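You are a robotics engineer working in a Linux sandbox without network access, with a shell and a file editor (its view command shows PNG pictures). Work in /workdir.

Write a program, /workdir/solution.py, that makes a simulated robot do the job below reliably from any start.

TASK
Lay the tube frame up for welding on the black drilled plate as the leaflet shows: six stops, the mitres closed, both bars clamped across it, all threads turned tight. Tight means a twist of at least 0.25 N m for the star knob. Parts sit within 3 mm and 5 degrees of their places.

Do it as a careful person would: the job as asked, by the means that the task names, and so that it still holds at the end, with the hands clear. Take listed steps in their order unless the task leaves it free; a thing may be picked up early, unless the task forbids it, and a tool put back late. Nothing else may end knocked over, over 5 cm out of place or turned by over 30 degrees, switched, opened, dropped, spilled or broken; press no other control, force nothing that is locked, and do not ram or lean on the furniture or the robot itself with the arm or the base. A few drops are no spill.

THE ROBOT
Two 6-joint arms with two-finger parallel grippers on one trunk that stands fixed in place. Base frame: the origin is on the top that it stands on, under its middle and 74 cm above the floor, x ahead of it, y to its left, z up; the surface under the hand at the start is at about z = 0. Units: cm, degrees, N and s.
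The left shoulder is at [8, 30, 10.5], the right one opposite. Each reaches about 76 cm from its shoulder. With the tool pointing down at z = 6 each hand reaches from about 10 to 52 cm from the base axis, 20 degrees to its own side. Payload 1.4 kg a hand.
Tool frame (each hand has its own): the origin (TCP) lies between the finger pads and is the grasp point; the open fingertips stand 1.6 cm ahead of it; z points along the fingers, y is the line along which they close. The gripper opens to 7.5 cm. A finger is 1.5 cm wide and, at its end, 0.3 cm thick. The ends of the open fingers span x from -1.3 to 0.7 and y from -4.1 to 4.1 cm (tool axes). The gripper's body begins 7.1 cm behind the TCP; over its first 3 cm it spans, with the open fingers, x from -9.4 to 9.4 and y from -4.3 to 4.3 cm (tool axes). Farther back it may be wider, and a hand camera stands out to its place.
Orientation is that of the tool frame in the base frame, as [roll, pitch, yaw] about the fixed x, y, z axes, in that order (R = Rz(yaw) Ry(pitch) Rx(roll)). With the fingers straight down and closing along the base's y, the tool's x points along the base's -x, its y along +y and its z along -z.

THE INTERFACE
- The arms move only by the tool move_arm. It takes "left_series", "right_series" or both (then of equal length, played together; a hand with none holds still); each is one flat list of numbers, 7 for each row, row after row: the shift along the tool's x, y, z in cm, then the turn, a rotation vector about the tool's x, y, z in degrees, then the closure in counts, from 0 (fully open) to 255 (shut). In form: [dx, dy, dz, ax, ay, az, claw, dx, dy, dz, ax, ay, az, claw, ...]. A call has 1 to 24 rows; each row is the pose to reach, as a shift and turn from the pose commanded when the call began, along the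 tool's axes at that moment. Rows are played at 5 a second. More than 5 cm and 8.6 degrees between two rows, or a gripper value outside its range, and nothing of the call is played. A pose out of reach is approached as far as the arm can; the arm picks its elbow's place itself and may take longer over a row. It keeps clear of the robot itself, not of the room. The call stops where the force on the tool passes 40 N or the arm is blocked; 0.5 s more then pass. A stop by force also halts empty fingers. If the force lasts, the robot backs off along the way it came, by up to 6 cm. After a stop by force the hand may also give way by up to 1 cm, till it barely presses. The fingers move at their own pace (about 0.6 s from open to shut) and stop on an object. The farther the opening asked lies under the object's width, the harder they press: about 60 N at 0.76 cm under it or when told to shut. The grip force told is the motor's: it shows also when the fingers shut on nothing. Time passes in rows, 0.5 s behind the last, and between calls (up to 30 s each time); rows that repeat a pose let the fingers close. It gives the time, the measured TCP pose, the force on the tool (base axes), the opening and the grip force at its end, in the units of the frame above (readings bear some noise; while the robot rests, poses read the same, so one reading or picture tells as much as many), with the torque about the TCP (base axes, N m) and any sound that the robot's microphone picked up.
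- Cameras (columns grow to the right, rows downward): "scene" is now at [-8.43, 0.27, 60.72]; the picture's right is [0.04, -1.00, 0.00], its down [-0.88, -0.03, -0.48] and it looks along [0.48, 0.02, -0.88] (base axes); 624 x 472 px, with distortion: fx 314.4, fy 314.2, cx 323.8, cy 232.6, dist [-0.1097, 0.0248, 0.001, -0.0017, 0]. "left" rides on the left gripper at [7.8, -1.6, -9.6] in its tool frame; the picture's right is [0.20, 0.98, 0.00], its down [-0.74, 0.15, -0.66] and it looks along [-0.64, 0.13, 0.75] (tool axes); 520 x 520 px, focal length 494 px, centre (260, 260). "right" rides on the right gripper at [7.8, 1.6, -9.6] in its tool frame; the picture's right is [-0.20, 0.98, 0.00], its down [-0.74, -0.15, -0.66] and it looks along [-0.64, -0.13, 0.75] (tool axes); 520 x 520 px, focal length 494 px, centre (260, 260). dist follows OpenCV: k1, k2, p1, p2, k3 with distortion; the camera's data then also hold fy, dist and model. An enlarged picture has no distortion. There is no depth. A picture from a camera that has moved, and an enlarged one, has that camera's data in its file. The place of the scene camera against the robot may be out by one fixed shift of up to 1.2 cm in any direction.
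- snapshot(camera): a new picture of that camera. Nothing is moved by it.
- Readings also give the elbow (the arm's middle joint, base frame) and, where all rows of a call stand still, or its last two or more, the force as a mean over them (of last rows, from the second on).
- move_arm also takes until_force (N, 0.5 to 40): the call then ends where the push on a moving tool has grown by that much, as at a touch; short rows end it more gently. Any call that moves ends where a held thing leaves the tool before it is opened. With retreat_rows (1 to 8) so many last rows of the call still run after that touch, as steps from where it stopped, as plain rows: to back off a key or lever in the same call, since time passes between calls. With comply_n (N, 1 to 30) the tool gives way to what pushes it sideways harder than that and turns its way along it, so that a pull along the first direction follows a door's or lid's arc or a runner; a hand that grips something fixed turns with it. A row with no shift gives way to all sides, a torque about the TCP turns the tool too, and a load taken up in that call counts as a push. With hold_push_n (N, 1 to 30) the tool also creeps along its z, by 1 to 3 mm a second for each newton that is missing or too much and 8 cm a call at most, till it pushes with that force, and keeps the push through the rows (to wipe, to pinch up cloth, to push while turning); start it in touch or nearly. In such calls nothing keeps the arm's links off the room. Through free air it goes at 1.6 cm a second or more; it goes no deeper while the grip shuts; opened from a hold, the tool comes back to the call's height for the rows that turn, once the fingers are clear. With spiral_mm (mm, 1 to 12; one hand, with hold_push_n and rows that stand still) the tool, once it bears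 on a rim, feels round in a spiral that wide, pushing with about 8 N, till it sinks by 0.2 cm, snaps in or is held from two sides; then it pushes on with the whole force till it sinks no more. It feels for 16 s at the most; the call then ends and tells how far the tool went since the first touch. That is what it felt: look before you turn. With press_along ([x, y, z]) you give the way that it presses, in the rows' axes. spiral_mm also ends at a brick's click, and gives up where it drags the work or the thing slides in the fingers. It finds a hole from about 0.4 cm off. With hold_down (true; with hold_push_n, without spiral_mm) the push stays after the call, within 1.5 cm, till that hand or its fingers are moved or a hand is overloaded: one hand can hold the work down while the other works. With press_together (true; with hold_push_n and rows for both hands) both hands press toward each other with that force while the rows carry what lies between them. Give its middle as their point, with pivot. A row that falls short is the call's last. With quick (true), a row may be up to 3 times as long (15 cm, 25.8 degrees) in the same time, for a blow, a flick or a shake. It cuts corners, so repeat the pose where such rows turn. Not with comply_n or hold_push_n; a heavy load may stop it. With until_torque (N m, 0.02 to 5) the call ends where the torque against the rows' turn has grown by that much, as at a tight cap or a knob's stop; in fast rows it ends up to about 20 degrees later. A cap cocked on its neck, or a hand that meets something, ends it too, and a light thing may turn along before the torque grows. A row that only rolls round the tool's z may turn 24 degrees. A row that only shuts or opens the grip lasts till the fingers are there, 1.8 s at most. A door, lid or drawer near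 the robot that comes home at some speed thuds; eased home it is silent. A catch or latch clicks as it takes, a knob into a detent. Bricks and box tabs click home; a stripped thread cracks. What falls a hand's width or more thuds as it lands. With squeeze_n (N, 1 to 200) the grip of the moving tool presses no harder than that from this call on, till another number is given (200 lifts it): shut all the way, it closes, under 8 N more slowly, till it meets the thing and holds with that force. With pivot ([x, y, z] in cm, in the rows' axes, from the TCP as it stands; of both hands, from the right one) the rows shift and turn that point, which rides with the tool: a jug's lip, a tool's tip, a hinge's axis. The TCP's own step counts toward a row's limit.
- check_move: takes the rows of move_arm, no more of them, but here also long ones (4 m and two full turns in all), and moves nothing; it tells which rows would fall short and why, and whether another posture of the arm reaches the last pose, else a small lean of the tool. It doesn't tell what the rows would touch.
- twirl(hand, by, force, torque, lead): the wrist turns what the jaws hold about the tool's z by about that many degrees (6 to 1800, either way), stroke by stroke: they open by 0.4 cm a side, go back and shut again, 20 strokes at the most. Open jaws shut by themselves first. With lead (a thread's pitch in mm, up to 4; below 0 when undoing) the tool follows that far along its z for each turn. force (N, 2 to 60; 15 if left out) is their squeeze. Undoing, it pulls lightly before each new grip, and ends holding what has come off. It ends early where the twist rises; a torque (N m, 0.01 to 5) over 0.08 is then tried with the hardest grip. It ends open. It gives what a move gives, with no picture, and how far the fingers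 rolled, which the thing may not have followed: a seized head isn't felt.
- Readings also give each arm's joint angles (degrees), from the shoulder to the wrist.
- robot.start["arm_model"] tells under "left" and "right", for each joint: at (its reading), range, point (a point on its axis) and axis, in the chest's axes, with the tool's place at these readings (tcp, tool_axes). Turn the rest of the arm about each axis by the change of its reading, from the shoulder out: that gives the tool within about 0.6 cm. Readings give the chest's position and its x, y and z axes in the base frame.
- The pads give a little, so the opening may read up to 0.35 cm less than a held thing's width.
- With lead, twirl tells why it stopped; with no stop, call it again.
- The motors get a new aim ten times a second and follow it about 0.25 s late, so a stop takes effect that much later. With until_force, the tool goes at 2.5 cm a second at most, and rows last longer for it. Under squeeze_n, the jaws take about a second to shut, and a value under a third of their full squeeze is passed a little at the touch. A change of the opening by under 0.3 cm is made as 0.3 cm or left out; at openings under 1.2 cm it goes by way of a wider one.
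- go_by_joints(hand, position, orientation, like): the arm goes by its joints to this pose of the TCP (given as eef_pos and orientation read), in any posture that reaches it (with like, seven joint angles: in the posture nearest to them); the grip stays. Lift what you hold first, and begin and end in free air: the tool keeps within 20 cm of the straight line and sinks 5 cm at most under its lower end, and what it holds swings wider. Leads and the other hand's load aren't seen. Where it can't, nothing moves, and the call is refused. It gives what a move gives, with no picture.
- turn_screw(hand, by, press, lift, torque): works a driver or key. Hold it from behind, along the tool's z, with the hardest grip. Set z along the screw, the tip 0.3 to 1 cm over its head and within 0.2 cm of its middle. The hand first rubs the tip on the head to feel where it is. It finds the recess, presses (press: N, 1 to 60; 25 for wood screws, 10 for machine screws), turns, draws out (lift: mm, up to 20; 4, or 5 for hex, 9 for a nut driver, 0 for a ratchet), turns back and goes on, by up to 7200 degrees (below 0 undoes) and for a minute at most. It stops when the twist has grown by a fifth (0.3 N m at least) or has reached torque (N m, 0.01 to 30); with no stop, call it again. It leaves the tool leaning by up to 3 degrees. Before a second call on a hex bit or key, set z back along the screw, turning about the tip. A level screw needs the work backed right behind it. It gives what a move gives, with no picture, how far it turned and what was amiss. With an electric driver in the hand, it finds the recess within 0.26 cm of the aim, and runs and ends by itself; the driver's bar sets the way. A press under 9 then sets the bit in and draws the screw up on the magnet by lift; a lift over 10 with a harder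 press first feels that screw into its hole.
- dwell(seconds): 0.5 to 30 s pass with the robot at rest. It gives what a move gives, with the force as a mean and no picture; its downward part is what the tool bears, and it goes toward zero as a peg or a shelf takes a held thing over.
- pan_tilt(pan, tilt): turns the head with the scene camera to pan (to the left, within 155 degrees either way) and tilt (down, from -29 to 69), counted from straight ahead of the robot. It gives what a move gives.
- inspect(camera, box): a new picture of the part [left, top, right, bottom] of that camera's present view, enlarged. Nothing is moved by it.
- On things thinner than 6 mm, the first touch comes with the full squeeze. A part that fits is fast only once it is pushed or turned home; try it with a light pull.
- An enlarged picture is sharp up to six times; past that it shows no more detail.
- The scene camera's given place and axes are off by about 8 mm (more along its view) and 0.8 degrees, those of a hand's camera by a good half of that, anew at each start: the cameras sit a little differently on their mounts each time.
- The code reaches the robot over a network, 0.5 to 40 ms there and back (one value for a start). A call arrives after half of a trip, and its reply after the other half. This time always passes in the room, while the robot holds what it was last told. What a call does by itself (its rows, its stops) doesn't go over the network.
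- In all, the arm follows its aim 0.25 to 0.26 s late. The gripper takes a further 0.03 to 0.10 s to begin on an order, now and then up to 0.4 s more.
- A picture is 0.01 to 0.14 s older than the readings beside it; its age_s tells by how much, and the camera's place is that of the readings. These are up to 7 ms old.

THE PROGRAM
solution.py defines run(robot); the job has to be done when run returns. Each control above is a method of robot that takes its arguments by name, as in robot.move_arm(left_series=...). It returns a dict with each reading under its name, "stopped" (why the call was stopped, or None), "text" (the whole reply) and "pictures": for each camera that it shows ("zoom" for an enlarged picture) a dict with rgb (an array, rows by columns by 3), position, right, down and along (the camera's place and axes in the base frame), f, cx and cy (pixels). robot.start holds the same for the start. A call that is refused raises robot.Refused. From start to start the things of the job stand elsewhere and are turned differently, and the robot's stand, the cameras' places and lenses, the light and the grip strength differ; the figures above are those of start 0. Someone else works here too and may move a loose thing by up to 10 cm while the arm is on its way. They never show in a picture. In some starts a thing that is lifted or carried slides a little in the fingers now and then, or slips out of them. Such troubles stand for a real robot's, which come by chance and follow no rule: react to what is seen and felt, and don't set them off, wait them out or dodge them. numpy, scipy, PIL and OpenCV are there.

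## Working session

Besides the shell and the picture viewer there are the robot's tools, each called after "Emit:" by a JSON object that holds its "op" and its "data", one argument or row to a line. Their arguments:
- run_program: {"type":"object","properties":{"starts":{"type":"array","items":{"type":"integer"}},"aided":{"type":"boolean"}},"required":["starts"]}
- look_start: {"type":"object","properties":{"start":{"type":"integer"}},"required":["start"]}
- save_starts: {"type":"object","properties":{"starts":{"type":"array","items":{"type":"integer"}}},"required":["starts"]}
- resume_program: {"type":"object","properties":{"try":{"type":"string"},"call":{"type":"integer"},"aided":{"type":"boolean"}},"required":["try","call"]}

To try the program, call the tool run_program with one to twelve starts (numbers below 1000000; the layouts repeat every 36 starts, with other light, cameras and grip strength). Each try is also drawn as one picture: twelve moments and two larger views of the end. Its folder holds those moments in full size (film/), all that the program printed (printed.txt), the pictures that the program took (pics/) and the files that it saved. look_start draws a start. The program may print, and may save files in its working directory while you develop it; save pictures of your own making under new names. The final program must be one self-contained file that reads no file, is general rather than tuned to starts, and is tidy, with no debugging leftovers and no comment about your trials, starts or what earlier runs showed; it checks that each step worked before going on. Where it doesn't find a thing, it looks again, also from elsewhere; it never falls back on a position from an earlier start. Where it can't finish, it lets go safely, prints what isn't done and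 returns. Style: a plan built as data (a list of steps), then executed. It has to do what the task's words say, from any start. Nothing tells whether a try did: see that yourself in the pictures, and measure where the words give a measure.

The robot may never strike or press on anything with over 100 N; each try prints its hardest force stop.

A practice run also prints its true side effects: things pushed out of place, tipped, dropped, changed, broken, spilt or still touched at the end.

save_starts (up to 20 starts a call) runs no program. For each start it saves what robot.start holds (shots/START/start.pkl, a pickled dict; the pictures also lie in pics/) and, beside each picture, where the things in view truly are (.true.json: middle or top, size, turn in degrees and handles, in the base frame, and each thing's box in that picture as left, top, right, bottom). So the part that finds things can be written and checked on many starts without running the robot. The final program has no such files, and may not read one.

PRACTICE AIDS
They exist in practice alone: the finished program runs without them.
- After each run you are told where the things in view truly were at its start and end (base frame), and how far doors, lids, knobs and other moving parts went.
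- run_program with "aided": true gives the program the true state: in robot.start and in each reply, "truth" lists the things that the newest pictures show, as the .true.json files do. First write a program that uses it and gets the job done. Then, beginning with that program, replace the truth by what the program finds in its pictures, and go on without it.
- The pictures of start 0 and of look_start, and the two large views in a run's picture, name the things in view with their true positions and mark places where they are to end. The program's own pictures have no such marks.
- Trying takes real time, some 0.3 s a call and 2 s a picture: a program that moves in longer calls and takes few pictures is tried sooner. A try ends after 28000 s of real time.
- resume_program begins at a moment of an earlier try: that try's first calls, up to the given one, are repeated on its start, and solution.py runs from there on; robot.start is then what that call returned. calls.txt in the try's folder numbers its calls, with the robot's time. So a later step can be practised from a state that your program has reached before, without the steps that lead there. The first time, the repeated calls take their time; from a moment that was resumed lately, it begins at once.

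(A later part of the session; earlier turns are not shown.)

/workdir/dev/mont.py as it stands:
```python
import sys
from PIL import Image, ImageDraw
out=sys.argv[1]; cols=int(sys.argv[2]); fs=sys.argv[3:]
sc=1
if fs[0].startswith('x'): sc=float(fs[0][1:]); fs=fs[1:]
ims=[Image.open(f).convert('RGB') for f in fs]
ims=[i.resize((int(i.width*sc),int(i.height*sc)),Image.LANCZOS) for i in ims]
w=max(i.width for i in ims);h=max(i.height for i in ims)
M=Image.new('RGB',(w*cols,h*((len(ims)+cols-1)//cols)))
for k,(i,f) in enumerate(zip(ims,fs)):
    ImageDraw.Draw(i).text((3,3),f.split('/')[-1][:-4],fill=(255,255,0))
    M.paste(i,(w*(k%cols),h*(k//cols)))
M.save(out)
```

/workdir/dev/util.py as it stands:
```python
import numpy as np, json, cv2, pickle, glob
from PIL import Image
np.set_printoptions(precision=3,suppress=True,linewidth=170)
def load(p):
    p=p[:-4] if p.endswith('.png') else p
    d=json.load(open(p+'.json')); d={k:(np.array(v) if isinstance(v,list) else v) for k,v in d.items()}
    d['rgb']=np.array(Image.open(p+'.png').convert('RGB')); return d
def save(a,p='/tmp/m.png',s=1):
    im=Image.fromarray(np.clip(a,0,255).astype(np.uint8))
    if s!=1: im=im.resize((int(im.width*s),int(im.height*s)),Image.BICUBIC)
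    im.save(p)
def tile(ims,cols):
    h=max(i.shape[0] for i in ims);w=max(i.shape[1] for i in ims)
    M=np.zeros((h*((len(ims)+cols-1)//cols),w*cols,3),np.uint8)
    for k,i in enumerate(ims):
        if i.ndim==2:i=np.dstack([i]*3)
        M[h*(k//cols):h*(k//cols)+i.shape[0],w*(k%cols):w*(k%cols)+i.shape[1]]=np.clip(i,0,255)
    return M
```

View /tmp/m.png

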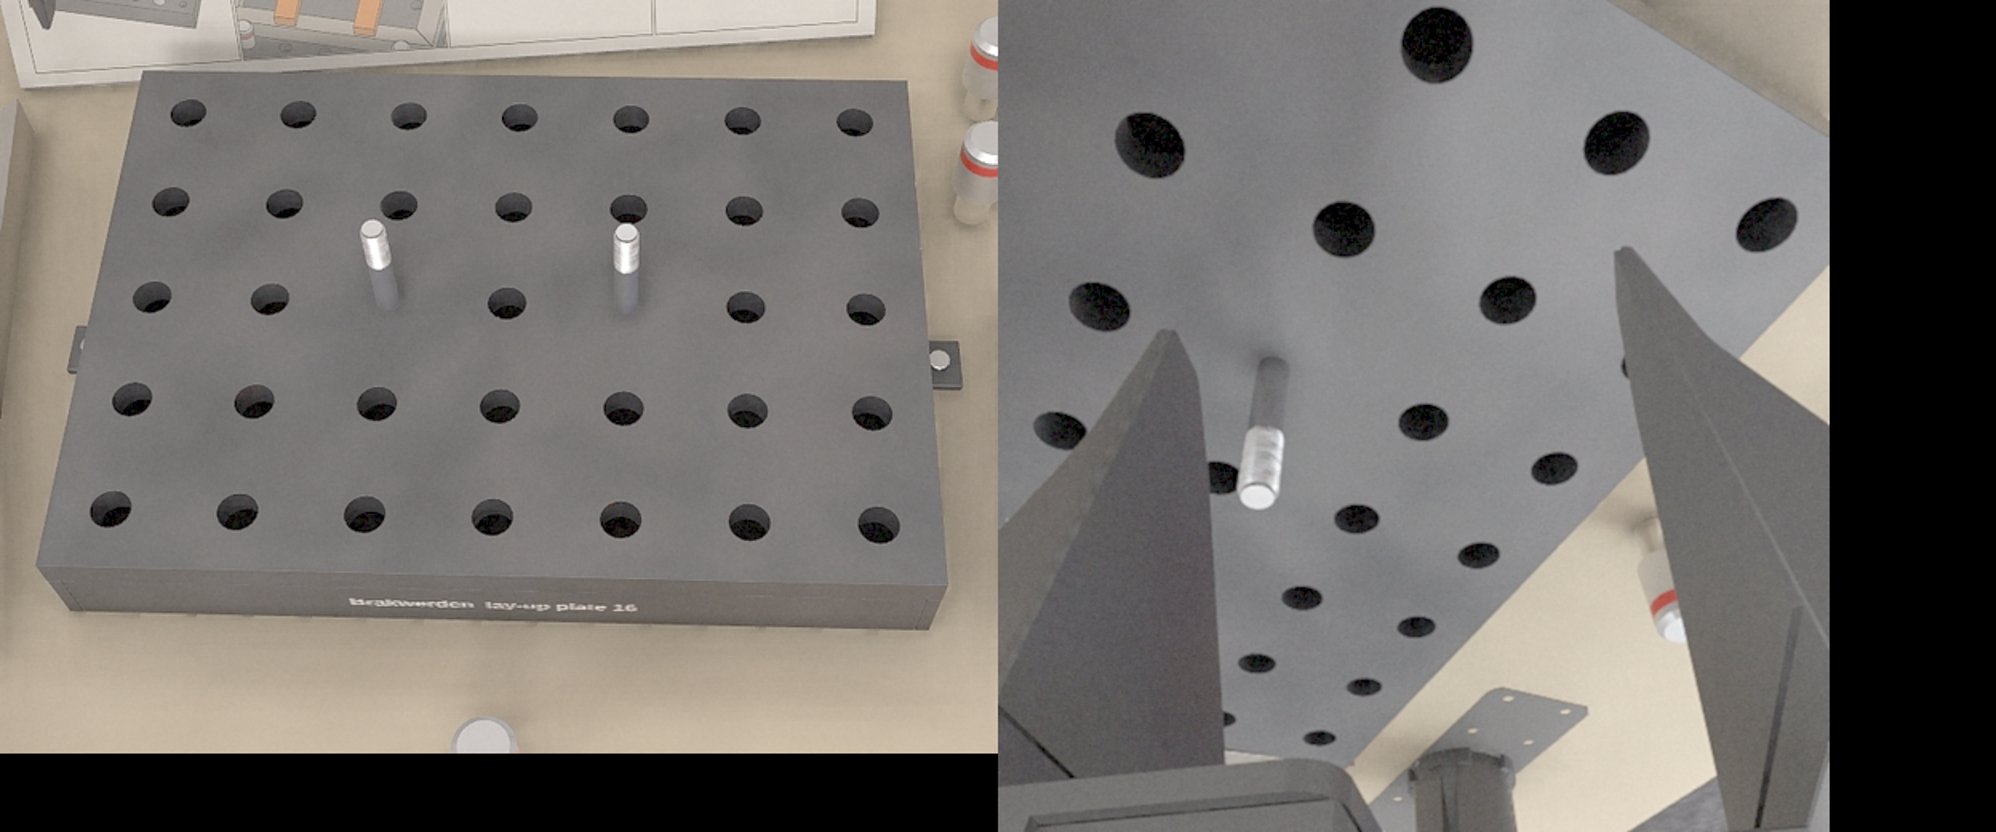

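```bash
mkdir -p /workdir/dev/parts; cd /workdir/dev; cat > parts/a_geom.py <<'E'
import math
from dataclasses import dataclass, field

import cv2
import numpy as np
from scipy.optimize import least_squares
from scipy.spatial.transform import Rotation

# ---------------------------------------------------------------- geometry

X, Y, Z = np.eye(3)


def turn(vector):
    """Rotation matrix of a rotation vector in degrees."""
    return cv2.Rodrigues(np.radians(np.asarray(vector, float)))[0]


def turn_vector(matrix):
    return np.degrees(Rotation.from_matrix(matrix[:3, :3]).as_rotvec())


def pose(position=(0, 0, 0), rotation=None):
    result = np.eye(4)
    result[:3, 3] = position
    if rotation is not None:
        result[:3, :3] = rotation
    return result


def flat_pose(x, y, z, yaw):
    return pose((x, y, z), turn(Z * yaw))


def inverse(frame):
    back = frame[:3, :3].T
    return pose(-back @ frame[:3, 3], back)


def apply(frame, points):
    return np.asarray(points, float) @ frame[:3, :3].T + frame[:3, 3]


def nudge(step):
    """Small motion from three shifts (cm) and three turns (degrees)."""
    return pose(step[:3], turn(step[3:]))


def shifted(frame, shift):
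    return pose(frame[:3, 3] + shift, frame[:3, :3])


def between(first, second, share):
    swing = turn_vector(first[:3, :3].T @ second[:3, :3])
    return pose(first[:3, 3] + share * (second[:3, 3] - first[:3, 3]), first[:3, :3] @ turn(swing * share))


def gap(first, second):
    """Distance (cm) and angle (degrees) between two poses."""
    return norm(first[:3, 3] - second[:3, 3]), norm(turn_vector(first[:3, :3].T @ second[:3, :3]))


def norm(vector):
    return float(np.linalg.norm(vector))


def unit(vector):
    return vector / (np.linalg.norm(vector, axis=-1, keepdims=True) + 1e-12)


def wrap(angle, period=360.0):
    return (angle + period / 2) % period - period / 2


def heading(vector):
    return math.degrees(math.atan2(vector[1], vector[0]))


def angle_between(first, second):
    return math.degrees(math.acos(np.clip(unit(first) @ unit(second), -1, 1)))


def turn_onto(first, second):
    """Shortest rotation that takes one direction onto another."""
    axis = np.cross(first, second)
    return turn(unit(axis if norm(axis) > 1e-9 else np.cross(first, (0.6, 0.8, 0))) * angle_between(first, second))


def ring(radius, z, count):
    angles = np.arange(count) * 2 * np.pi / count
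    return np.stack([radius * np.cos(angles), radius * np.sin(angles), np.full(count, float(z))], 1)


# ---------------------------------------------------------------- kinematics
# Joints: pan, shoulder, elbow, wrist, swing, roll, counted alike on both arms.

SIDES = {"left": 1, "right": -1}
ARM_FOOT = np.array([6.0, 30.0, 0.0])
SHOULDER = np.array([2.0, 0.0, 10.5])
UPPER_ARM = np.array([0.0, 0.0, 26.4])
FOREARM = np.array([24.5, 0.0, 6.0])
WRIST = np.array([0.0, 0.0, -7.4])
HAND = np.array([-4.4, 0.0, -16.63])
FINGERS_DOWN = np.diag([-1.0, 1.0, -1.0])
JOINT_LOW = np.array([-148.0, -88.0, 2.0, -88.0, -88.0, -118.0])
JOINT_HIGH = np.array([148.0, 118.0, 175.0, 88.0, 88.0, 118.0])


def arm_foot(side):
    return ARM_FOOT * (1, SIDES[side], 1)


def links(side, q):
    """Frames of the six joints and of the tool."""
    frames = [pose(arm_foot(side), turn(Z * q[0]))]
    for offset, swing in ((SHOULDER, Y * q[1]), (UPPER_ARM, Y * (q[2] - 90)), (FOREARM, Y * (q[3] - 90)),
                          (WRIST, X * q[4]), (0 * Z, Z * q[5])):
        frames.append(frames[-1] @ pose(offset, turn(swing)))
    return frames + [frames[-1] @ pose(HAND, FINGERS_DOWN)]


def forward(side, q):
    return links(side, q)[-1]


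def joints_for(side, tool):
    """Joint angles for a tool pose, elbow up; None where the arm is too short."""
    hand = tool[:3, :3] @ FINGERS_DOWN
    centre = tool[:3, 3] - hand @ HAND - arm_foot(side)
    pan = heading(centre)
    local = turn(Z * -pan) @ hand
    pitch = math.atan2(local[0, 2], local[2, 2])
    swing = -math.asin(np.clip(local[1, 2], -1, 1))
    roll = math.atan2(local[1, 0], local[1, 1])
    out = math.hypot(centre[0], centre[1]) - WRIST[2] * math.sin(pitch) - SHOULDER[0]
    up = centre[2] - WRIST[2] * math.cos(pitch) - SHOULDER[2]
    upper, fore = norm(UPPER_ARM), norm(FOREARM)
    cosine = (out * out + up * up - upper * upper - fore * fore) / (2 * upper * fore)
    if abs(cosine) > 1:
        return None
    bend = math.acos(cosine)
    shoulder = math.degrees(math.atan2(out, up) - math.atan2(fore * math.sin(bend), upper + fore * cosine))
    elbow = math.degrees(bend + math.atan2(FOREARM[2], FOREARM[0]))
    return np.array([pan, shoulder, elbow, math.degrees(pitch) + 180 - shoulder - elbow,
                     math.degrees(swing), math.degrees(roll)])


def joint_room(q):
    """Degrees left to the nearest joint limit."""
    return -90.0 if q is None else float(np.minimum(q - JOINT_LOW, JOINT_HIGH - q).min())


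def tool_pose(position, yaw, lean=0.0):
    """Fingers down, the hand camera looking toward yaw, the fingertips leaning that way."""
    return pose(position, turn(Z * yaw) @ turn(Y * -lean) @ FINGERS_DOWN)

E
cat > parts/b_view.py <<'E'

# ---------------------------------------------------------------- pictures


class View:
    """A picture with its camera; frame is the camera's pose in the frame that is being worked in."""

    def __init__(self, picture):
        self.rgb = np.asarray(picture["rgb"], np.uint8)
        self.height, self.width = self.rgb.shape[:2]
        self.focal = np.array([picture["f"], picture.get("fy", picture["f"])], float)
        self.centre = np.array([picture["cx"], picture["cy"]], float) - 0.5
        self.lens = np.array(picture.get("dist", np.zeros(5)), float)
        axes = np.array([picture["right"], picture["down"], picture["along"]], float).T
        self.told = pose(picture["position"], Rotation.from_matrix(axes).as_matrix())
        self.frame = self.told
        self.colour = cv2.GaussianBlur(self.rgb.astype(np.float32), (0, 0), 0.8)
        self.grey = self.colour.mean(2)

    def project(self, points, frame=None):
        frame = self.frame if frame is None else frame
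        local = (np.asarray(points, float) - frame[:3, 3]) @ frame[:3, :3]
        flat = local[..., :2] / np.maximum(local[..., 2:], 1e-3)
        if self.lens.any():
            k1, k2, p1, p2, _ = self.lens
            x, y = flat[..., 0], flat[..., 1]
            r2 = np.minimum(x * x + y * y, 2.5)
            scale = 1 + k1 * r2 + k2 * r2 * r2
            flat = np.stack([x * scale + 2 * p1 * x * y + p2 * (r2 + 2 * x * x),
                             y * scale + 2 * p2 * x * y + p1 * (r2 + 2 * y * y)], -1)
        return flat * self.focal + self.centre

    def rays(self, pixels):
        flat = (np.asarray(pixels, float) - self.centre) / self.focal
        if self.lens.any():
            flat = cv2.undistortPoints(flat.reshape(-1, 1, 2), np.eye(3), self.lens).reshape(flat.shape)
        return unit(np.concatenate([flat, np.ones_like(flat[..., :1])], -1) @ self.frame[:3, :3].T)

    def on_level(self, pixels, z):
        """Where the pixels' rays meet the height z."""
        rays, eye = self.rays(pixels), self.frame[:3, 3]
        return eye + rays * (z - eye[2]) / np.minimum(rays[..., 2:], -1e-3)

    def holds(self, pixels, border=2):
        return ((pixels >= border) & (pixels < (self.width - border, self.height - border))).all(-1)

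    def scale_at(self, point):
        """Pixels to the centimetre."""
        return self.focal[0] / max((point - self.frame[:3, 3]) @ self.frame[:3, 2], 1.0)


def sample(image, pixels):
    pixels = np.clip(np.asarray(pixels, np.float32), -9999, 9999)
    shape = pixels.shape[:-1]
    rows = pixels.reshape(shape[0], -1, 2)
    values = cv2.remap(image, rows, None, cv2.INTER_LINEAR, borderMode=cv2.BORDER_REPLICATE)
    return values.reshape(shape + image.shape[2:])


def level_grid(low, high, z, density):
    xs, ys = (np.arange(low[k], high[k], 1 / density) for k in range(2))
    return np.stack(np.broadcast_arrays(xs[:, None], ys[None, :], float(z)), -1)


def disc(radius):
    span = np.arange(-math.ceil(radius), math.ceil(radius) + 1)
    return np.clip(radius + 0.5 - np.hypot(span[:, None], span[None, :]), 0, 1).astype(np.float32)

E
cat > parts/c_plate.py <<'E'

# ---------------------------------------------------------------- the plate
# Plate frame: origin on the table under the plate's middle, y along its long side.

PLATE_TOP = 4.0
PLATE_HALF = np.array([12.5, 17.5])
PITCH = 5.0
HOLE_RADIUS = 0.8
STUDS = [(0.0, -5.0), (0.0, 5.0)]
HOLES = np.array([(PITCH * i, PITCH * j, PLATE_TOP) for i in range(-2, 3) for j in range(-3, 4)
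                  if (PITCH * i, PITCH * j) not in STUDS])


def rough_plate(view):
    """Pose of the plate in the view's frame, from the grid of dark holes, and how well it shows."""
    density, low = 3.0, np.array([5.0, -75.0])
    pixels = view.project(level_grid(low, (65, 75), PLATE_TOP, density))
    shade = np.log(sample(view.grey, pixels) + 6)
    inner = cv2.filter2D(shade, -1, disc(0.5 * density) / disc(0.5 * density).sum())
    around = [np.roll(inner, np.round(step[:2]).astype(int), (0, 1)) for step in ring(1.6 * density, 0, 8)]
    holes = np.clip(np.sort(around, 0)[1] - inner, 0, 0.6) * view.holds(pixels)
    holes = cv2.GaussianBlur(holes.astype(np.float32), (0, 0), 1.0)
    best = (0.0, None)
    for yaw in np.arange(-24, 24.1, 1.0):
        steps = np.round(apply(flat_pose(0, 0, 0, yaw), HOLES)[:, :2] * density).astype(int)
        votes = sum(np.roll(holes, -step, (0, 1)) for step in steps) / len(steps)
        cell = np.unravel_index(votes.argmax(), votes.shape)
        if votes[cell] > best[0]:
            best = (float(votes[cell]), flat_pose(*(low + np.array(cell) / density), 0, yaw))
    return best[1], best[0]

E
cat > lib.py <<'E'
import glob
for _f in sorted(glob.glob('/workdir/dev/parts/*.py')):
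    exec(compile(open(_f).read(),_f,'exec'))
from util import *
E
python3 - <<'E'
from lib import *
import time
for s in range(18):
    d=pickle.load(open(f'../shots/{s}/start.pkl','rb'))
    t=time.time();P,sc=rough_plate(View(d['pictures']['scene']));print(s,P[:2,3],heading(P[:3,0]),round(sc,2),round(time.time()-t,2))
    for side in SIDES:
        T=pose(d[side+'_eef_pos'],Rotation.from_euler('xyz',d[side+'_orientation'],degrees=True).as_matrix())
        q=joints_for(side,T)
        if s in(0,13): print(q,d[side+'_joint angles'],gap(forward(side,q),T)); print(inverse(T)@View(d['pictures'][side]).told, d['pictures'][side]['f'])
E
```

```text
0 [29.     5.333] 0.0 0.51 0.06
[-0.412 25.376 75.731 79.989 -0.41   0.512] [0.4, 25.3, 0.0, 75.8, 79.9, 89.6, 0.5] (1.1374233532693354e-14, 1.0336346980020422e-14)
[[ 0.201 -0.739 -0.643  7.868]
 [ 0.98   0.152  0.131 -1.543]
 [ 0.001 -0.656  0.755 -9.55 ]
 [ 0.     0.     0.     1.   ]] 494.0
[ 0.402 26.216 73.403 81.885  0.487  0.498] [0.4, 26.2, 0.0, 73.4, 81.8, 89.6, -0.5] (7.32410687763558e-15, 1.2971271490270154e-14)
[[-0.204 -0.739 -0.642  7.889]
 [ 0.979 -0.152 -0.135  1.704]
 [ 0.002 -0.656  0.754 -9.562]
 [ 0.     0.     0.     1.   ]] 494.0
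1 [35. 11.] 1.0 0.51 0.04
2 [36.  1.] 0.0 0.47 0.05
3 [36.333 -9.667] 0.0 0.52 0.05
4 [33.333  1.667] -1.0 0.41 0.04
5 [34.    -9.667] 0.0 0.52 0.05
6 [35.667  0.667] 0.0 0.52 0.04
7 [35.667 10.667] 0.0 0.48 0.05
8 [33.333  0.333] 0.0 0.45 0.04
9 [34.667 -8.   ] 0.0 0.51 0.04
10 [35.333 12.333] 0.0 0.52 0.05
11 [ 33.333 -29.333] 0.0 0.49 0.04
12 [ 34.333 -28.333] 0.0 0.49 0.05
13 [ 35.    -28.667] 0.0 0.52 0.04
[-0.41  25.318 75.822 79.758 -0.308  0.51 ] [0.4, 25.3, 0.0, 75.9, 79.7, 89.7, 0.5] (3.972054645195637e-15, 1.1988744218588293e-15)
[[ 0.202 -0.738 -0.644  7.764]
 [ 0.979  0.152  0.133 -1.617]
 [-0.    -0.657  0.754 -9.591]
 [ 0.     0.     0.     1.   ]] 494.0
[-81.334  20.117  83.844  75.561  -0.176  81.135] [-81.3, 20.1, 0.0, 83.9, 75.5, 90.1, -81.2] (1.507288760336424e-14, 1.277167702128078e-14)
[[-0.203 -0.738 -0.644  7.743]
 [ 0.979 -0.153 -0.133  1.659]
 [-0.    -0.658  0.753 -9.581]
 [ 0.     0.     0.     1.   ]] 494.0
14 [35.333  1.333] 0.0 0.52 0.04
15 [34.333 21.333] 0.0 0.5 0.04
16 [34.667 -8.333] 0.0 0.52 0.04
17 [ 32.667 -19.667] 0.0 0.47 0.04
```

```bash
cd /workdir/dev; cat > build.sh <<'E'
#!/bin/bash
# usage: build.sh [experiment file]
cd /workdir/dev; cat parts/*.py $@ > ../solution.py; python3 -c "import ast;ast.parse(open('/workdir/solution.py').read())"; wc -l ../solution.py
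E
chmod +x build.sh
cat > exp1.py <<'E'

import pickle
def read(r,side): return pose(r[side+'_eef_pos'],Rotation.from_euler('xyz',r[side+'_orientation'],degrees=True).as_matrix())
class A:
    def __init__(s,robot,side): s.robot=robot;s.side=side;s.cmd=None;s.claw=0
    def jump(s,T):
        s.r=s.robot.go_by_joints(hand=s.side,position=T[:3,3].tolist(),orientation=Rotation.from_matrix(T[:3,:3]).as_euler('xyz',degrees=True).tolist()); s.cmd=T; return s.r
    def rows(s,Ts,**kw):
        out=[]
        for T in Ts:
            D=inverse(s.cmd)@T; out+=[*D[:3,3],*turn_vector(D),s.claw]
        s.r=s.robot.move_arm(**{s.side+'_series':[float(v) for v in out]},**kw); s.cmd=Ts[-1]; return s.r
    def go(s,T,step=3,**kw):
        d,a=gap(s.cmd,T); n=max(1,math.ceil(max(d/step,a/8)))
        return s.rows([between(s.cmd,T,(k+1)/n) for k in range(n)],**kw)
def run(robot):
    np.set_printoptions(precision=2,suppress=True,linewidth=160)
    rng=np.random.default_rng(1)
    P,sc=rough_plate(View(robot.start['pictures']['scene']))
    log=[]
    for side in ('right','left'):
        a=A(robot,side); home=tool_pose((30,30*SIDES[side],15),0,5)
        a.jump(home); a.claw=120
        n=0;tries=0
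        while n<22 and tries<3000:
            tries+=1
            p=apply(P,(rng.uniform(-12,6),rng.uniform(-15,15),rng.uniform(12.5,15)))
            pan=heading(p-arm_foot(side))
            T=tool_pose(p,pan+rng.uniform(-105,105),rng.uniform(-5,12)); T=T@pose(rotation=turn(X*rng.uniform(-4,4)))
            if joint_room(joints_for(side,T))<2: continue
            look=p+10*(-T[:3,0]); l=apply(inverse(P),look)
            if abs(l[0])>9 or abs(l[1])>13: continue
            r=a.jump(T); r=a.go(T)
            pic=robot.snapshot(camera=side)['pictures'][side]
            log.append(dict(side=side,cmd=T,r={k:v for k,v in r.items() if k not in('pictures','truth')},pic=pic)); n+=1
            print(side,joints_for(side,T),'err',read(r,side)[:3,3]-p,joints_for(side,read(r,side))-joints_for(side,T),r[side+'_force'])
        if side=='right':
            T0=tool_pose(apply(P,(-5,-12,13)),30); a.jump(T0)
            for ax in (X,Y,Z):
                for k in (1,2,3,4,5,6,5,4,3,2,1,0,-1,-2):
                    T=shifted(T0,ax*0.1*k); r=a.rows([T]); print('step',ax,k,read(r,side)[:3,3]-T0[:3,3],joints_for(side,read(r,side))-joints_for(side,T),r[side+'_force'])
        a.jump(home)
    pickle.dump(dict(P=P,log=log),open('calib.pkl','wb'))
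E
./build.sh exp1.py
```

```text
298 ../solution.py
```

Emit:
{"op": "run_program", "data": {
  "starts": [2,8]
}}

```text
start 2: the program ran to its end; ended at 117 s after 179 calls; force stops 0; side effects: none; picture: runs/004_start2/film.png
truly, at the start (base frame, cm): stop pin middle [7.0, -7.5, 2.7], turned 80.0 degrees; stop pin middle [48.6, -14.2, 2.7], turned 16.0 degrees; stop pin middle [53.6, -35.8, 2.7], turned -2.0 degrees; stop pin middle [13.0, -19.9, 2.7], turned -145.0 degrees; stop pin middle [20.6, -7.2, 2.7], turned -43.0 degrees; long mitred tube middle [37.2, 23.4, 1.3], turned -4.0 degrees; long mitred tube middle [38.5, 30.2, 1.3], turned -8.0 degrees; short mitred tube middle [31.4, 37.4, 1.3], turned 8.0 degrees; short mitred tube middle [25.7, 48.8, 1.3], turned 162.0 degrees; orange clamp bar middle [16.1, -42.6, 0.7], turned 136.0 degrees; orange clamp bar middle [40.0, -37.0, 0.7], turned 84.0 degrees; star knob middle [45.7, -20.7, 1.5], turned -5.0 degrees; star knob middle [42.7, -47.2, 1.5], turned -98.0 degrees; frame leaflet middle [64.0, -0.1, 13.3], turned -94.0 degrees
truly, at the end (base frame, cm): stop pin middle [7.0, -7.5, 2.7], turned 80.0 degrees; stop pin middle [48.6, -14.2, 2.7], turned 16.0 degrees; stop pin middle [53.6, -35.8, 2.7], turned -2.0 degrees; stop pin middle [13.0, -19.9, 2.7], turned -145.0 degrees; stop pin middle [29.2, -43.7, 2.7], turned -120.0 degrees; stop pin middle [20.6, -7.2, 2.7], turned -43.0 degrees; long mitred tube middle [37.2, 23.4, 1.3], turned -4.0 degrees; long mitred tube middle [38.5, 30.2, 1.3], turned -8.0 degrees; short mitred tube middle [31.4, 37.4, 1.3], turned 8.0 degrees; short mitred tube middle [25.7, 48.8, 1.3], turned 162.0 degrees; orange clamp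 bar middle [16.1, -42.6, 0.7], turned 136.0 degrees; orange clamp bar middle [40.0, -37.0, 0.7], turned 84.0 degrees; star knob middle [45.7, -20.7, 1.5], turned -5.0 degrees; star knob middle [42.7, -47.2, 1.5], turned -98.0 degrees
 -0.09] [-0.22  0.46 -0.37 -0.14  0.26 -0.4 ] [1.3, -0.5, 0.6]
left [-35.75   8.83  92.    68.43   2.49   1.86] err [ 0.02 -0.15 -0.15] [-0.21  0.51 -0.26  0.07  0.1   0.26] [0.8, -0.3, 0.4]
left [-49.68  21.09  75.84  78.82  -3.45 -11.74] err [0.01 0.16 0.13] [ 0.03 -0.75  0.7  -0.45  0.32  0.02] [-0.6, 2.0, -1.3]
left [-51.13  22.43  76.3   72.77  -3.85   0.9 ] err [0.21 0.2  0.22] [ 0.3  -0.38  0.01  0.03  0.25 -0.28] [-0.3, 0.5, 0.4]
left [-35.74  20.8   73.48  84.5   -9.16 -68.73] err [ 0.03  0.09 -0.6 ] [-0.03  0.95  0.16  0.1   0.36 -0.03] [0.4, -0.8, -1.6]
left [-54.19  24.46  72.03  78.15  -0.37   8.05] err [-0.16  0.15  0.14] [ 0.05 -0.49  0.38  0.13 -0.31 -0.23] [-1.3, 2.8, -1.7]
left [-42.15  21.99  72.47  79.74  -4.59 -22.3 ] err [ 0.21 -0.13 -0.35] [-0.07  0.9  -0.43 -0.07  0.34  0.21] [1.9, -2.1, 1.8]
left [-33.1   10.23  91.83  77.32 -11.98 -71.3 ] err [ 0.05 -0.03 -0.1 ] [-0.15  0.59 -0.44  0.32  0.29  0.21] [1.6, -2.1, 0.3]
left [-56.49  29.59  61.61  85.54  -0.31  55.63] err [-0.06  0.08  0.21] [ 0.2  -0.68  0.61 -0.35 -0.52 -0.16] [-1.2, 2.1, -1.0]
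left [-39.27   5.46  96.28  78.42  -2.82 -54.94] err [ 0.12 -0.08 -0.08] [-0.31  0.51 -0.28 -0.    0.59  0.2 ] [1.1, -1.5, 1.0]
left [-38.51  25.79  66.9   85.95  -2.63 -98.2 ] err [-0.17  0.01  0.21] [-0.17 -0.58  0.39 -0.09  0.07  0.16] [-2.4, 1.0, -1.2]
left [-53.7   14.59  83.18  75.38   3.39  49.88] err [ 0.12 -0.07 -0.19] [ 0.36  0.68 -0.39  0.11 -0.62 -0.56] [2.2, -1.5, 0.3]
left [-35.34  16.2   84.04  78.07   1.93 -89.88] err [ 0.06 -0.03  0.21] [-0.11 -0.34  0.02 -0.19  0.28 -0.05] [-0.1, -0.1, 1.1]
left [-38.93  19.59  78.49  83.03   9.68  87.44] err [-0.03  0.08  0.04] [ 0.18 -0.43  0.49 -0.33 -0.22 -0.22] [-1.0, 1.1, -0.1]
left [-42.32  23.99  73.56  82.42 -11.86 -77.51] err [-0.    0.3   0.11] [ 0.22 -0.38  0.3   0.16  0.27  0.05] [-1.2, 0.6, -1.6]
left [-34.82  26.63  69.52  85.88   2.74  70.9 ] err [-0.19 -0.15  0.15] [-0.27 -0.35  0.17 -0.09 -0.21 -0.13] [-0.9, 1.5, -0.8]
left [-44.68   8.9   94.    78.67  -1.6   86.66] err [ 0.17  0.01 -0.14] [ 0.03  0.46 -0.29  0.04  0.4  -0.14] [1.0, -1.9, 0.9]
left [-36.61  13.85  86.65  76.19   1.05  -6.27] err [-0.39  0.02  0.01] [-0.26 -0.45  0.58  0.17 -0.27 -0.05] [-1.4, 0.1, -0.4]
left [-45.53  21.91  76.72  74.18  -8.73 -43.93] err [-0.04  0.26  0.07] [ 0.12 -0.45  0.46  0.    0.3   0.27] [-1.2, 0.5, -1.0]
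left [-47.38  26.37  66.47  83.84   8.62  58.4 ] err [-0.02  0.13  0.14] [ 0.23 -0.56  0.49 -0.25 -0.28 -0.21] [-0.5, 0.7, 0.0]

start 8: the program ran to its end; ended at 122 s after 179 calls; force stops 0; side effects: none; picture: runs/004_start8/film.png
truly, at the start (base frame, cm): stop pin middle [50.7, -11.1, 2.7], turned -103.0 degrees; stop pin middle [50.8, -19.9, 2.7], turned -45.0 degrees; stop pin middle [17.5, 14.3, 2.7], turned -24.0 degrees; stop pin middle [18.6, -3.7, 2.7], turned 132.0 degrees; stop pin middle [23.6, -35.4, 2.7], turned 117.0 degrees; long mitred tube middle [28.0, 24.0, 1.3], turned -13.0 degrees; long mitred tube middle [42.2, 31.4, 1.3], turned 0.0 degrees; short mitred tube middle [29.5, 36.1, 1.3], turned 3.0 degrees; short mitred tube middle [32.1, 48.5, 1.3], turned 175.0 degrees; orange clamp bar middle [39.2, -34.1, 0.7], turned 101.0 degrees; orange clamp bar middle [42.0, -47.7, 0.7], turned -2.0 degrees; star knob middle [44.9, -23.8, 1.5], turned 83.0 degrees; star knob middle [59.3, -35.4, 1.5], turned -74.0 degrees; frame leaflet middle [65.7, 1.5, 13.3], turned -88.0 degrees
truly, at the end (base frame, cm): stop pin middle [50.7, -11.1, 2.7], turned -103.0 degrees; stop pin middle [50.8, -19.9, 2.7], turned -45.0 degrees; stop pin middle [17.5, 14.3, 2.7], turned -24.0 degrees; stop pin middle [18.5, -39.8, 2.7], turned 4.0 degrees; stop pin middle [18.6, -3.7, 2.7], turned 132.0 degrees; stop pin middle [23.6, -35.4, 2.7], turned 117.0 degrees; long mitred tube middle [28.0, 24.0, 1.3], turned -13.0 degrees; long mitred tube middle [42.2, 31.4, 1.3], turned 0.0 degrees; short mitred tube middle [29.5, 36.1, 1.3], turned 3.0 degrees; short mitred tube middle [32.1, 48.5, 1.3], turned 175.0 degrees; orange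 clamp bar middle [39.2, -34.1, 0.7], turned 101.0 degrees; orange clamp bar middle [42.0, -47.7, 0.7], turned -2.0 degrees; star knob middle [44.9, -23.8, 1.5], turned 83.0 degrees; star knob middle [59.3, -35.4, 1.5], turned -74.0 degrees
.01 -0.12] [-0.31  0.65 -0.41  0.29  0.7   0.28] [0.7, -0.9, 0.7]
left [-41.59  26.09  67.02  84.68  -5.74 -45.73] err [-0.06  0.17  0.13] [ 0.16 -0.65  0.63 -0.2  -0.11 -0.34] [-1.7, 3.2, -1.3]
left [-35.47  20.73  74.6   84.05  -1.3  -78.2 ] err [ 0.04 -0.23 -0.24] [-0.08  0.64 -0.38  0.01 -0.36  0.26] [2.7, -1.4, 1.1]
left [-47.07  26.17  70.3   85.45   2.21 -92.01] err [-0.16  0.05  0.12] [ 0.2  -0.66  0.55 -0.25 -0.76 -0.09] [-2.1, 1.6, -1.0]
left [-61.82  26.65  67.82  80.48  -1.1  -12.37] err [-0.04  0.34  0.25] [ 0.06 -0.83  0.64  0.1   0.27 -0.12] [-1.0, 1.4, -0.4]
left [-46.47  16.81  82.51  74.96   5.54  22.27] err [ 0.09 -0.1  -0.16] [ 0.08  0.6  -0.4   0.1  -0.22 -0.25] [0.8, -1.7, 0.5]
left [-44.67   8.7   93.36  78.     2.52  25.99] err [ 0.19 -0.19 -0.15] [-0.28  0.64 -0.41 -0.18  0.44 -0.11] [1.6, -1.4, 1.1]
left [-39.81   5.    96.31  67.95   2.5    1.92] err [ 0.02 -0.05 -0.14] [-0.12  0.39 -0.11  0.05  0.2   0.27] [1.5, -1.1, 0.4]
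left [-53.97  18.41  79.48  77.86  -3.45 -11.74] err [-0.04  0.19  0.07] [-0.03 -0.82  0.9  -0.49  0.34  0.07] [-1.6, 1.9, -1.1]
left [-55.18  20.07  79.55  71.88  -3.86   0.86] err [0.06 0.32 0.17] [ 0.18 -0.35  0.08  0.43  0.35 -0.26] [-1.5, 2.3, 0.2]
left [-39.33  16.46  79.29  83.01  -9.16 -68.61] err [ 0.21 -0.06 -0.26] [-0.13  0.27  0.28 -0.71  0.56  0.34] [0.1, -0.9, 0.1]
left [-58.38  22.28  75.12  77.24  -0.37   8.02] err [-0.19  0.17  0.17] [ 0.01 -0.42  0.21  0.33 -0.32 -0.28] [-0.7, 2.0, -1.8]
left [-37.91   5.3   95.57  77.48  -3.46  66.48] err [ 0.28 -0.12 -0.07] [-0.19  0.53 -0.54 -0.15  0.6   0.02] [1.1, -1.1, 1.4]
left [-46.03  18.38  77.4   78.42  -4.58 -22.28] err [0.06 0.28 0.06] [ 0.36 -0.49  0.5  -0.15  0.09 -0.03] [-1.5, 2.4, -2.5]
left [-37.09   6.18  96.5   76.7  -11.98 -71.23] err [ 0.01 -0.   -0.11] [-0.17  0.4  -0.17  0.15  0.32  0.17] [2.0, -2.0, 0.8]
left [-60.42  28.    64.02  84.72  -0.32  55.55] err [-0.07  0.12  0.14] [ 0.17 -0.84  0.97 -0.61 -0.44 -0.23] [-1.4, 1.9, -2.1]
left [-44.2    1.6  100.38  78.16  -2.82 -54.57] err [ 0.05 -0.04 -0.04] [-0.13  0.66 -0.5   0.42  0.22  0.06] [1.2, -0.5, 0.3]
left [-41.83  21.16  73.48  83.98  -2.62 -97.94] err [-0.14  0.08  0.16] [-0.04 -0.69  0.59 -0.28 -0.04  0.2 ] [-2.6, 2.3, -1.1]
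left [-58.13  12.86  85.34  74.94   3.38  49.79] err [ 0.04 -0.02 -0.23] [ 0.18  0.61 -0.21  0.19 -0.3  -0.16] [1.5, -1.8, 1.0]
left [-38.93  11.69  89.69  76.94   1.94 -89.39] err [ 0.1  -0.18 -0.14] [-0.27  0.42 -0.15 -0.27  0.28  0.23] [-1.1, 0.0, 0.2]
```

```bash
cd /workdir; ls runs/004_start2 ; grep step runs/004_start2/printed.txt | cut -c1-120; python3 dev/mont.py /tmp/m.png 5 x0.7 $(ls runs/004_start2/pics/*.png | grep -v 000_ | awk 'NR%3==0')
```

```text
calib.pkl
calls.txt
film
film.png
pics
printed.txt
solution.py
step [1. 0. 0.] 1 [ 0.22  0.09 -0.35] [ 0.08  0.81 -0.21 -0.08 -0.14  0.02] [-0.6, -0.5, -0.3]
step [1. 0. 0.] 2 [ 0.24  0.04 -0.35] [ 0.09  0.59  0.09 -0.16 -0.15  0.01] [0.1, 0.5, -0.6]
step [1. 0. 0.] 3 [ 0.27 -0.05 -0.35] [ 0.03  0.33  0.44 -0.25 -0.15 -0.03] [-1.7, -0.7, -1.0]
step [1. 0. 0.] 4 [ 0.28 -0.05 -0.36] [ 0.12  0.16  0.69 -0.33 -0.15 -0.12] [-0.4, 1.9, -0.4]
step [1. 0. 0.] 5 [ 0.43 -0.02 -0.21] [ 0.08  0.01  0.5  -0.3  -0.08 -0.08] [-2.0, -0.9, -1.3]
step [1. 0. 0.] 6 [ 0.53 -0.03  0.03] [ 0.08 -0.26  0.27 -0.1  -0.11 -0.08] [-1.5, -0.5, -0.4]
step [1. 0. 0.] 5 [ 0.53 -0.02  0.03] [-0.   -0.05 -0.01 -0.02 -0.11  0.  ] [-1.1, -0.2, 0.2]
step [1. 0. 0.] 4 [0.52 0.   0.04] [-0.04  0.05 -0.2  -0.04 -0.12  0.14] [0.1, 0.2, -0.3]
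step [1. 0. 0.] 3 [0.49 0.06 0.01] [-0.04  0.36 -0.53  0.08 -0.11  0.14] [1.6, 1.4, 1.2]
step [1. 0. 0.] 2 [0.45 0.09 0.01] [-0.04  0.52 -0.74  0.13 -0.11  0.24] [1.7, 1.2, -0.7]
step [1. 0. 0.] 1 [ 0.17 -0.05 -0.25] [-0.04  0.73 -0.29  0.28 -0.13  0.34] [0.1, -0.2, -0.5]
step [1. 0. 0.] 0 [ 0.2  -0.08 -0.24] [-0.21  0.94 -0.59  0.37 -0.13  0.41] [1.8, 1.4, -0.1]
step [1. 0. 0.] -1 [ 0.15 -0.08 -0.2 ] [-0.25  0.94 -0.7   0.38 -0.14  0.45] [1.8, 1.2, -0.3]
step [1. 0. 0.] -2 [ 0.   -0.13 -0.26] [-0.29  0.86 -0.44  0.29 -0.12  0.39] [2.3, 1.2, 1.3]
step [0. 1. 0.] 1 [-0.01 -0.14 -0.29] [-0.24  0.4   0.26  0.15 -0.11  0.34] [-1.3, -1.3, -0.8]
step [0. 1. 0.] 2 [-0.01 -0.13 -0.29] [-0.35  0.28  0.43  0.11 -0.11  0.45] [-0.2, 0.1, -0.5]
step [0. 1. 0.] 3 [ 0.03  0.08 -0.14] [-0.23  0.14  0.2   0.08 -0.15  0.33] [0.9, 0.2, 0.4]
step [0. 1. 0.] 4 [ 0.    0.1  -0.14] [-0.3  -0.03  0.43  0.02 -0.15  0.4 ] [0.6, -0.9, -0.7]
step [0. 1. 0.] 5 [0.1  0.28 0.07] [-0.31 -0.19  0.09  0.02 -0.11  0.41] [-1.7, -1.2, -1.0]
step [0. 1. 0.] 6 [0.05 0.37 0.05] [-0.28 -0.31  0.29 -0.07 -0.11  0.38] [-1.1, -1.6, -0.8]
step [0. 1. 0.] 5 [0.07 0.37 0.07] [-0.16 -0.22  0.11 -0.07 -0.12  0.26] [1.2, 0.7, -0.1]
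step [0. 1. 0.] 4 [0.08 0.35 0.07] [-0.07 -0.09 -0.07 -0.02 -0.12  0.17] [1.2, 0.5, 0.6]
step [0. 1. 0.] 3 [0.09 0.34 0.06] [ 0.02  0.05 -0.24  0.   -0.12 -0.02] [-0.1, 0.9, 0.2]
step [0. 1. 0.] 2 [0.11 0.27 0.08] [ 0.04  0.23 -0.51  0.19 -0.11 -0.04] [0.7, 0.3, 0.9]
step [0. 1. 0.] 1 [0.1  0.18 0.  ] [ 0.04  0.31 -0.42  0.12 -0.1  -0.14] [1.2, 0.9, 0.6]
step [0. 1. 0.] 0 [0.11 0.14 0.  ] [ 0.12  0.51 -0.67  0.27 -0.09 -0.12] [0.4, 0.5, 1.3]
step [0. 1. 0.] -1 [ 0.    0.08 -0.11] [ 0.3   0.64 -0.54  0.32 -0.15 -0.3 ] [0.8, 1.4, -0.3]
step [0. 1. 0.] -2 [-0.03 -0.15 -0.24] [ 0.16  0.68 -0.24  0.28 -0.12 -0.06] [1.6, 1.7, 0.5]
step [0. 0. 1.] 1 [-0.1  -0.08 -0.27] [ 0.06  0.44  0.39 -0.02 -0.11  0.04] [-0.9, -0.8, 0.2]
step [0. 0. 1.] 2 [-0.1  -0.08 -0.23] [ 0.06  0.43  0.54 -0.16 -0.11  0.04] [0.0, -0.8, -0.6]
step [0. 0. 1.] 3 [-0.04 -0.06 -0.12] [ 0.03  0.48  0.44 -0.2  -0.12  0.07] [-0.2, 0.1, -1.2]
step [0. 0. 1.] 4 [-0.04 -0.1  -0.02] [-0.02  0.42  0.52 -0.22 -0.12  0.12] [-0.9, 0.1, -1.2]
step [0. 0. 1.] 5 [-0.05  0.    0.18] [ 0.14  0.36  0.34 -0.18 -0.14  0.06] [-0.2, -1.3, -1.5]
step [0. 0. 1.] 6 [-0.05  0.02  0.23] [ 0.16  0.37  0.43 -0.28 -0.14  0.04] [-0.4, -0.4, -1.7]
step [0. 0. 1.] 5 [-0.02 -0.01  0.23] [ 0.1   0.41  0.15 -0.04 -0.14  0.1 ] [-1.9, -1.3, -1.2]
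step [0. 0. 1.] 4 [-0.03  0.02  0.23] [ 0.15  0.45 -0.13  0.2  -0.14  0.05] [0.4, 0.0, 0.2]
step [0. 0. 1.] 3 [0.02 0.01 0.22] [ 0.09  0.45 -0.35  0.32 -0.16  0.11] [2.0, 1.7, 0.6]
step [0. 0. 1.] 2 [0.07 0.03 0.19] [ 0.07  0.39 -0.47  0.3  -0.18  0.03] [1.2, 1.4, 0.1]
step [0. 0. 1.] 1 [0.13 0.04 0.1 ] [ 0.02  0.52 -0.66  0.37 -0.18  0.08] [0.9, 0.9, 0.5]
step [0. 0. 1.] 0 [ 0.05  0.01 -0.03] [ 0.05  0.51 -0.55  0.46 -0.15  0.05] [0.4, 0.7, 1.5]
step [0. 0. 1.] -1 [ 0.01 -0.01 -0.15] [ 0.06  0.5  -0.48  0.49 -0.14  0.04] [2.2, 1.5, 1.8]
step [0. 0. 1.] -2 [ 0.02 -0.02 -0.24] [ 0.03  0.51 -0.51  0.51 -0.14  0.07] [1.5, 1.3, 0.3]
```

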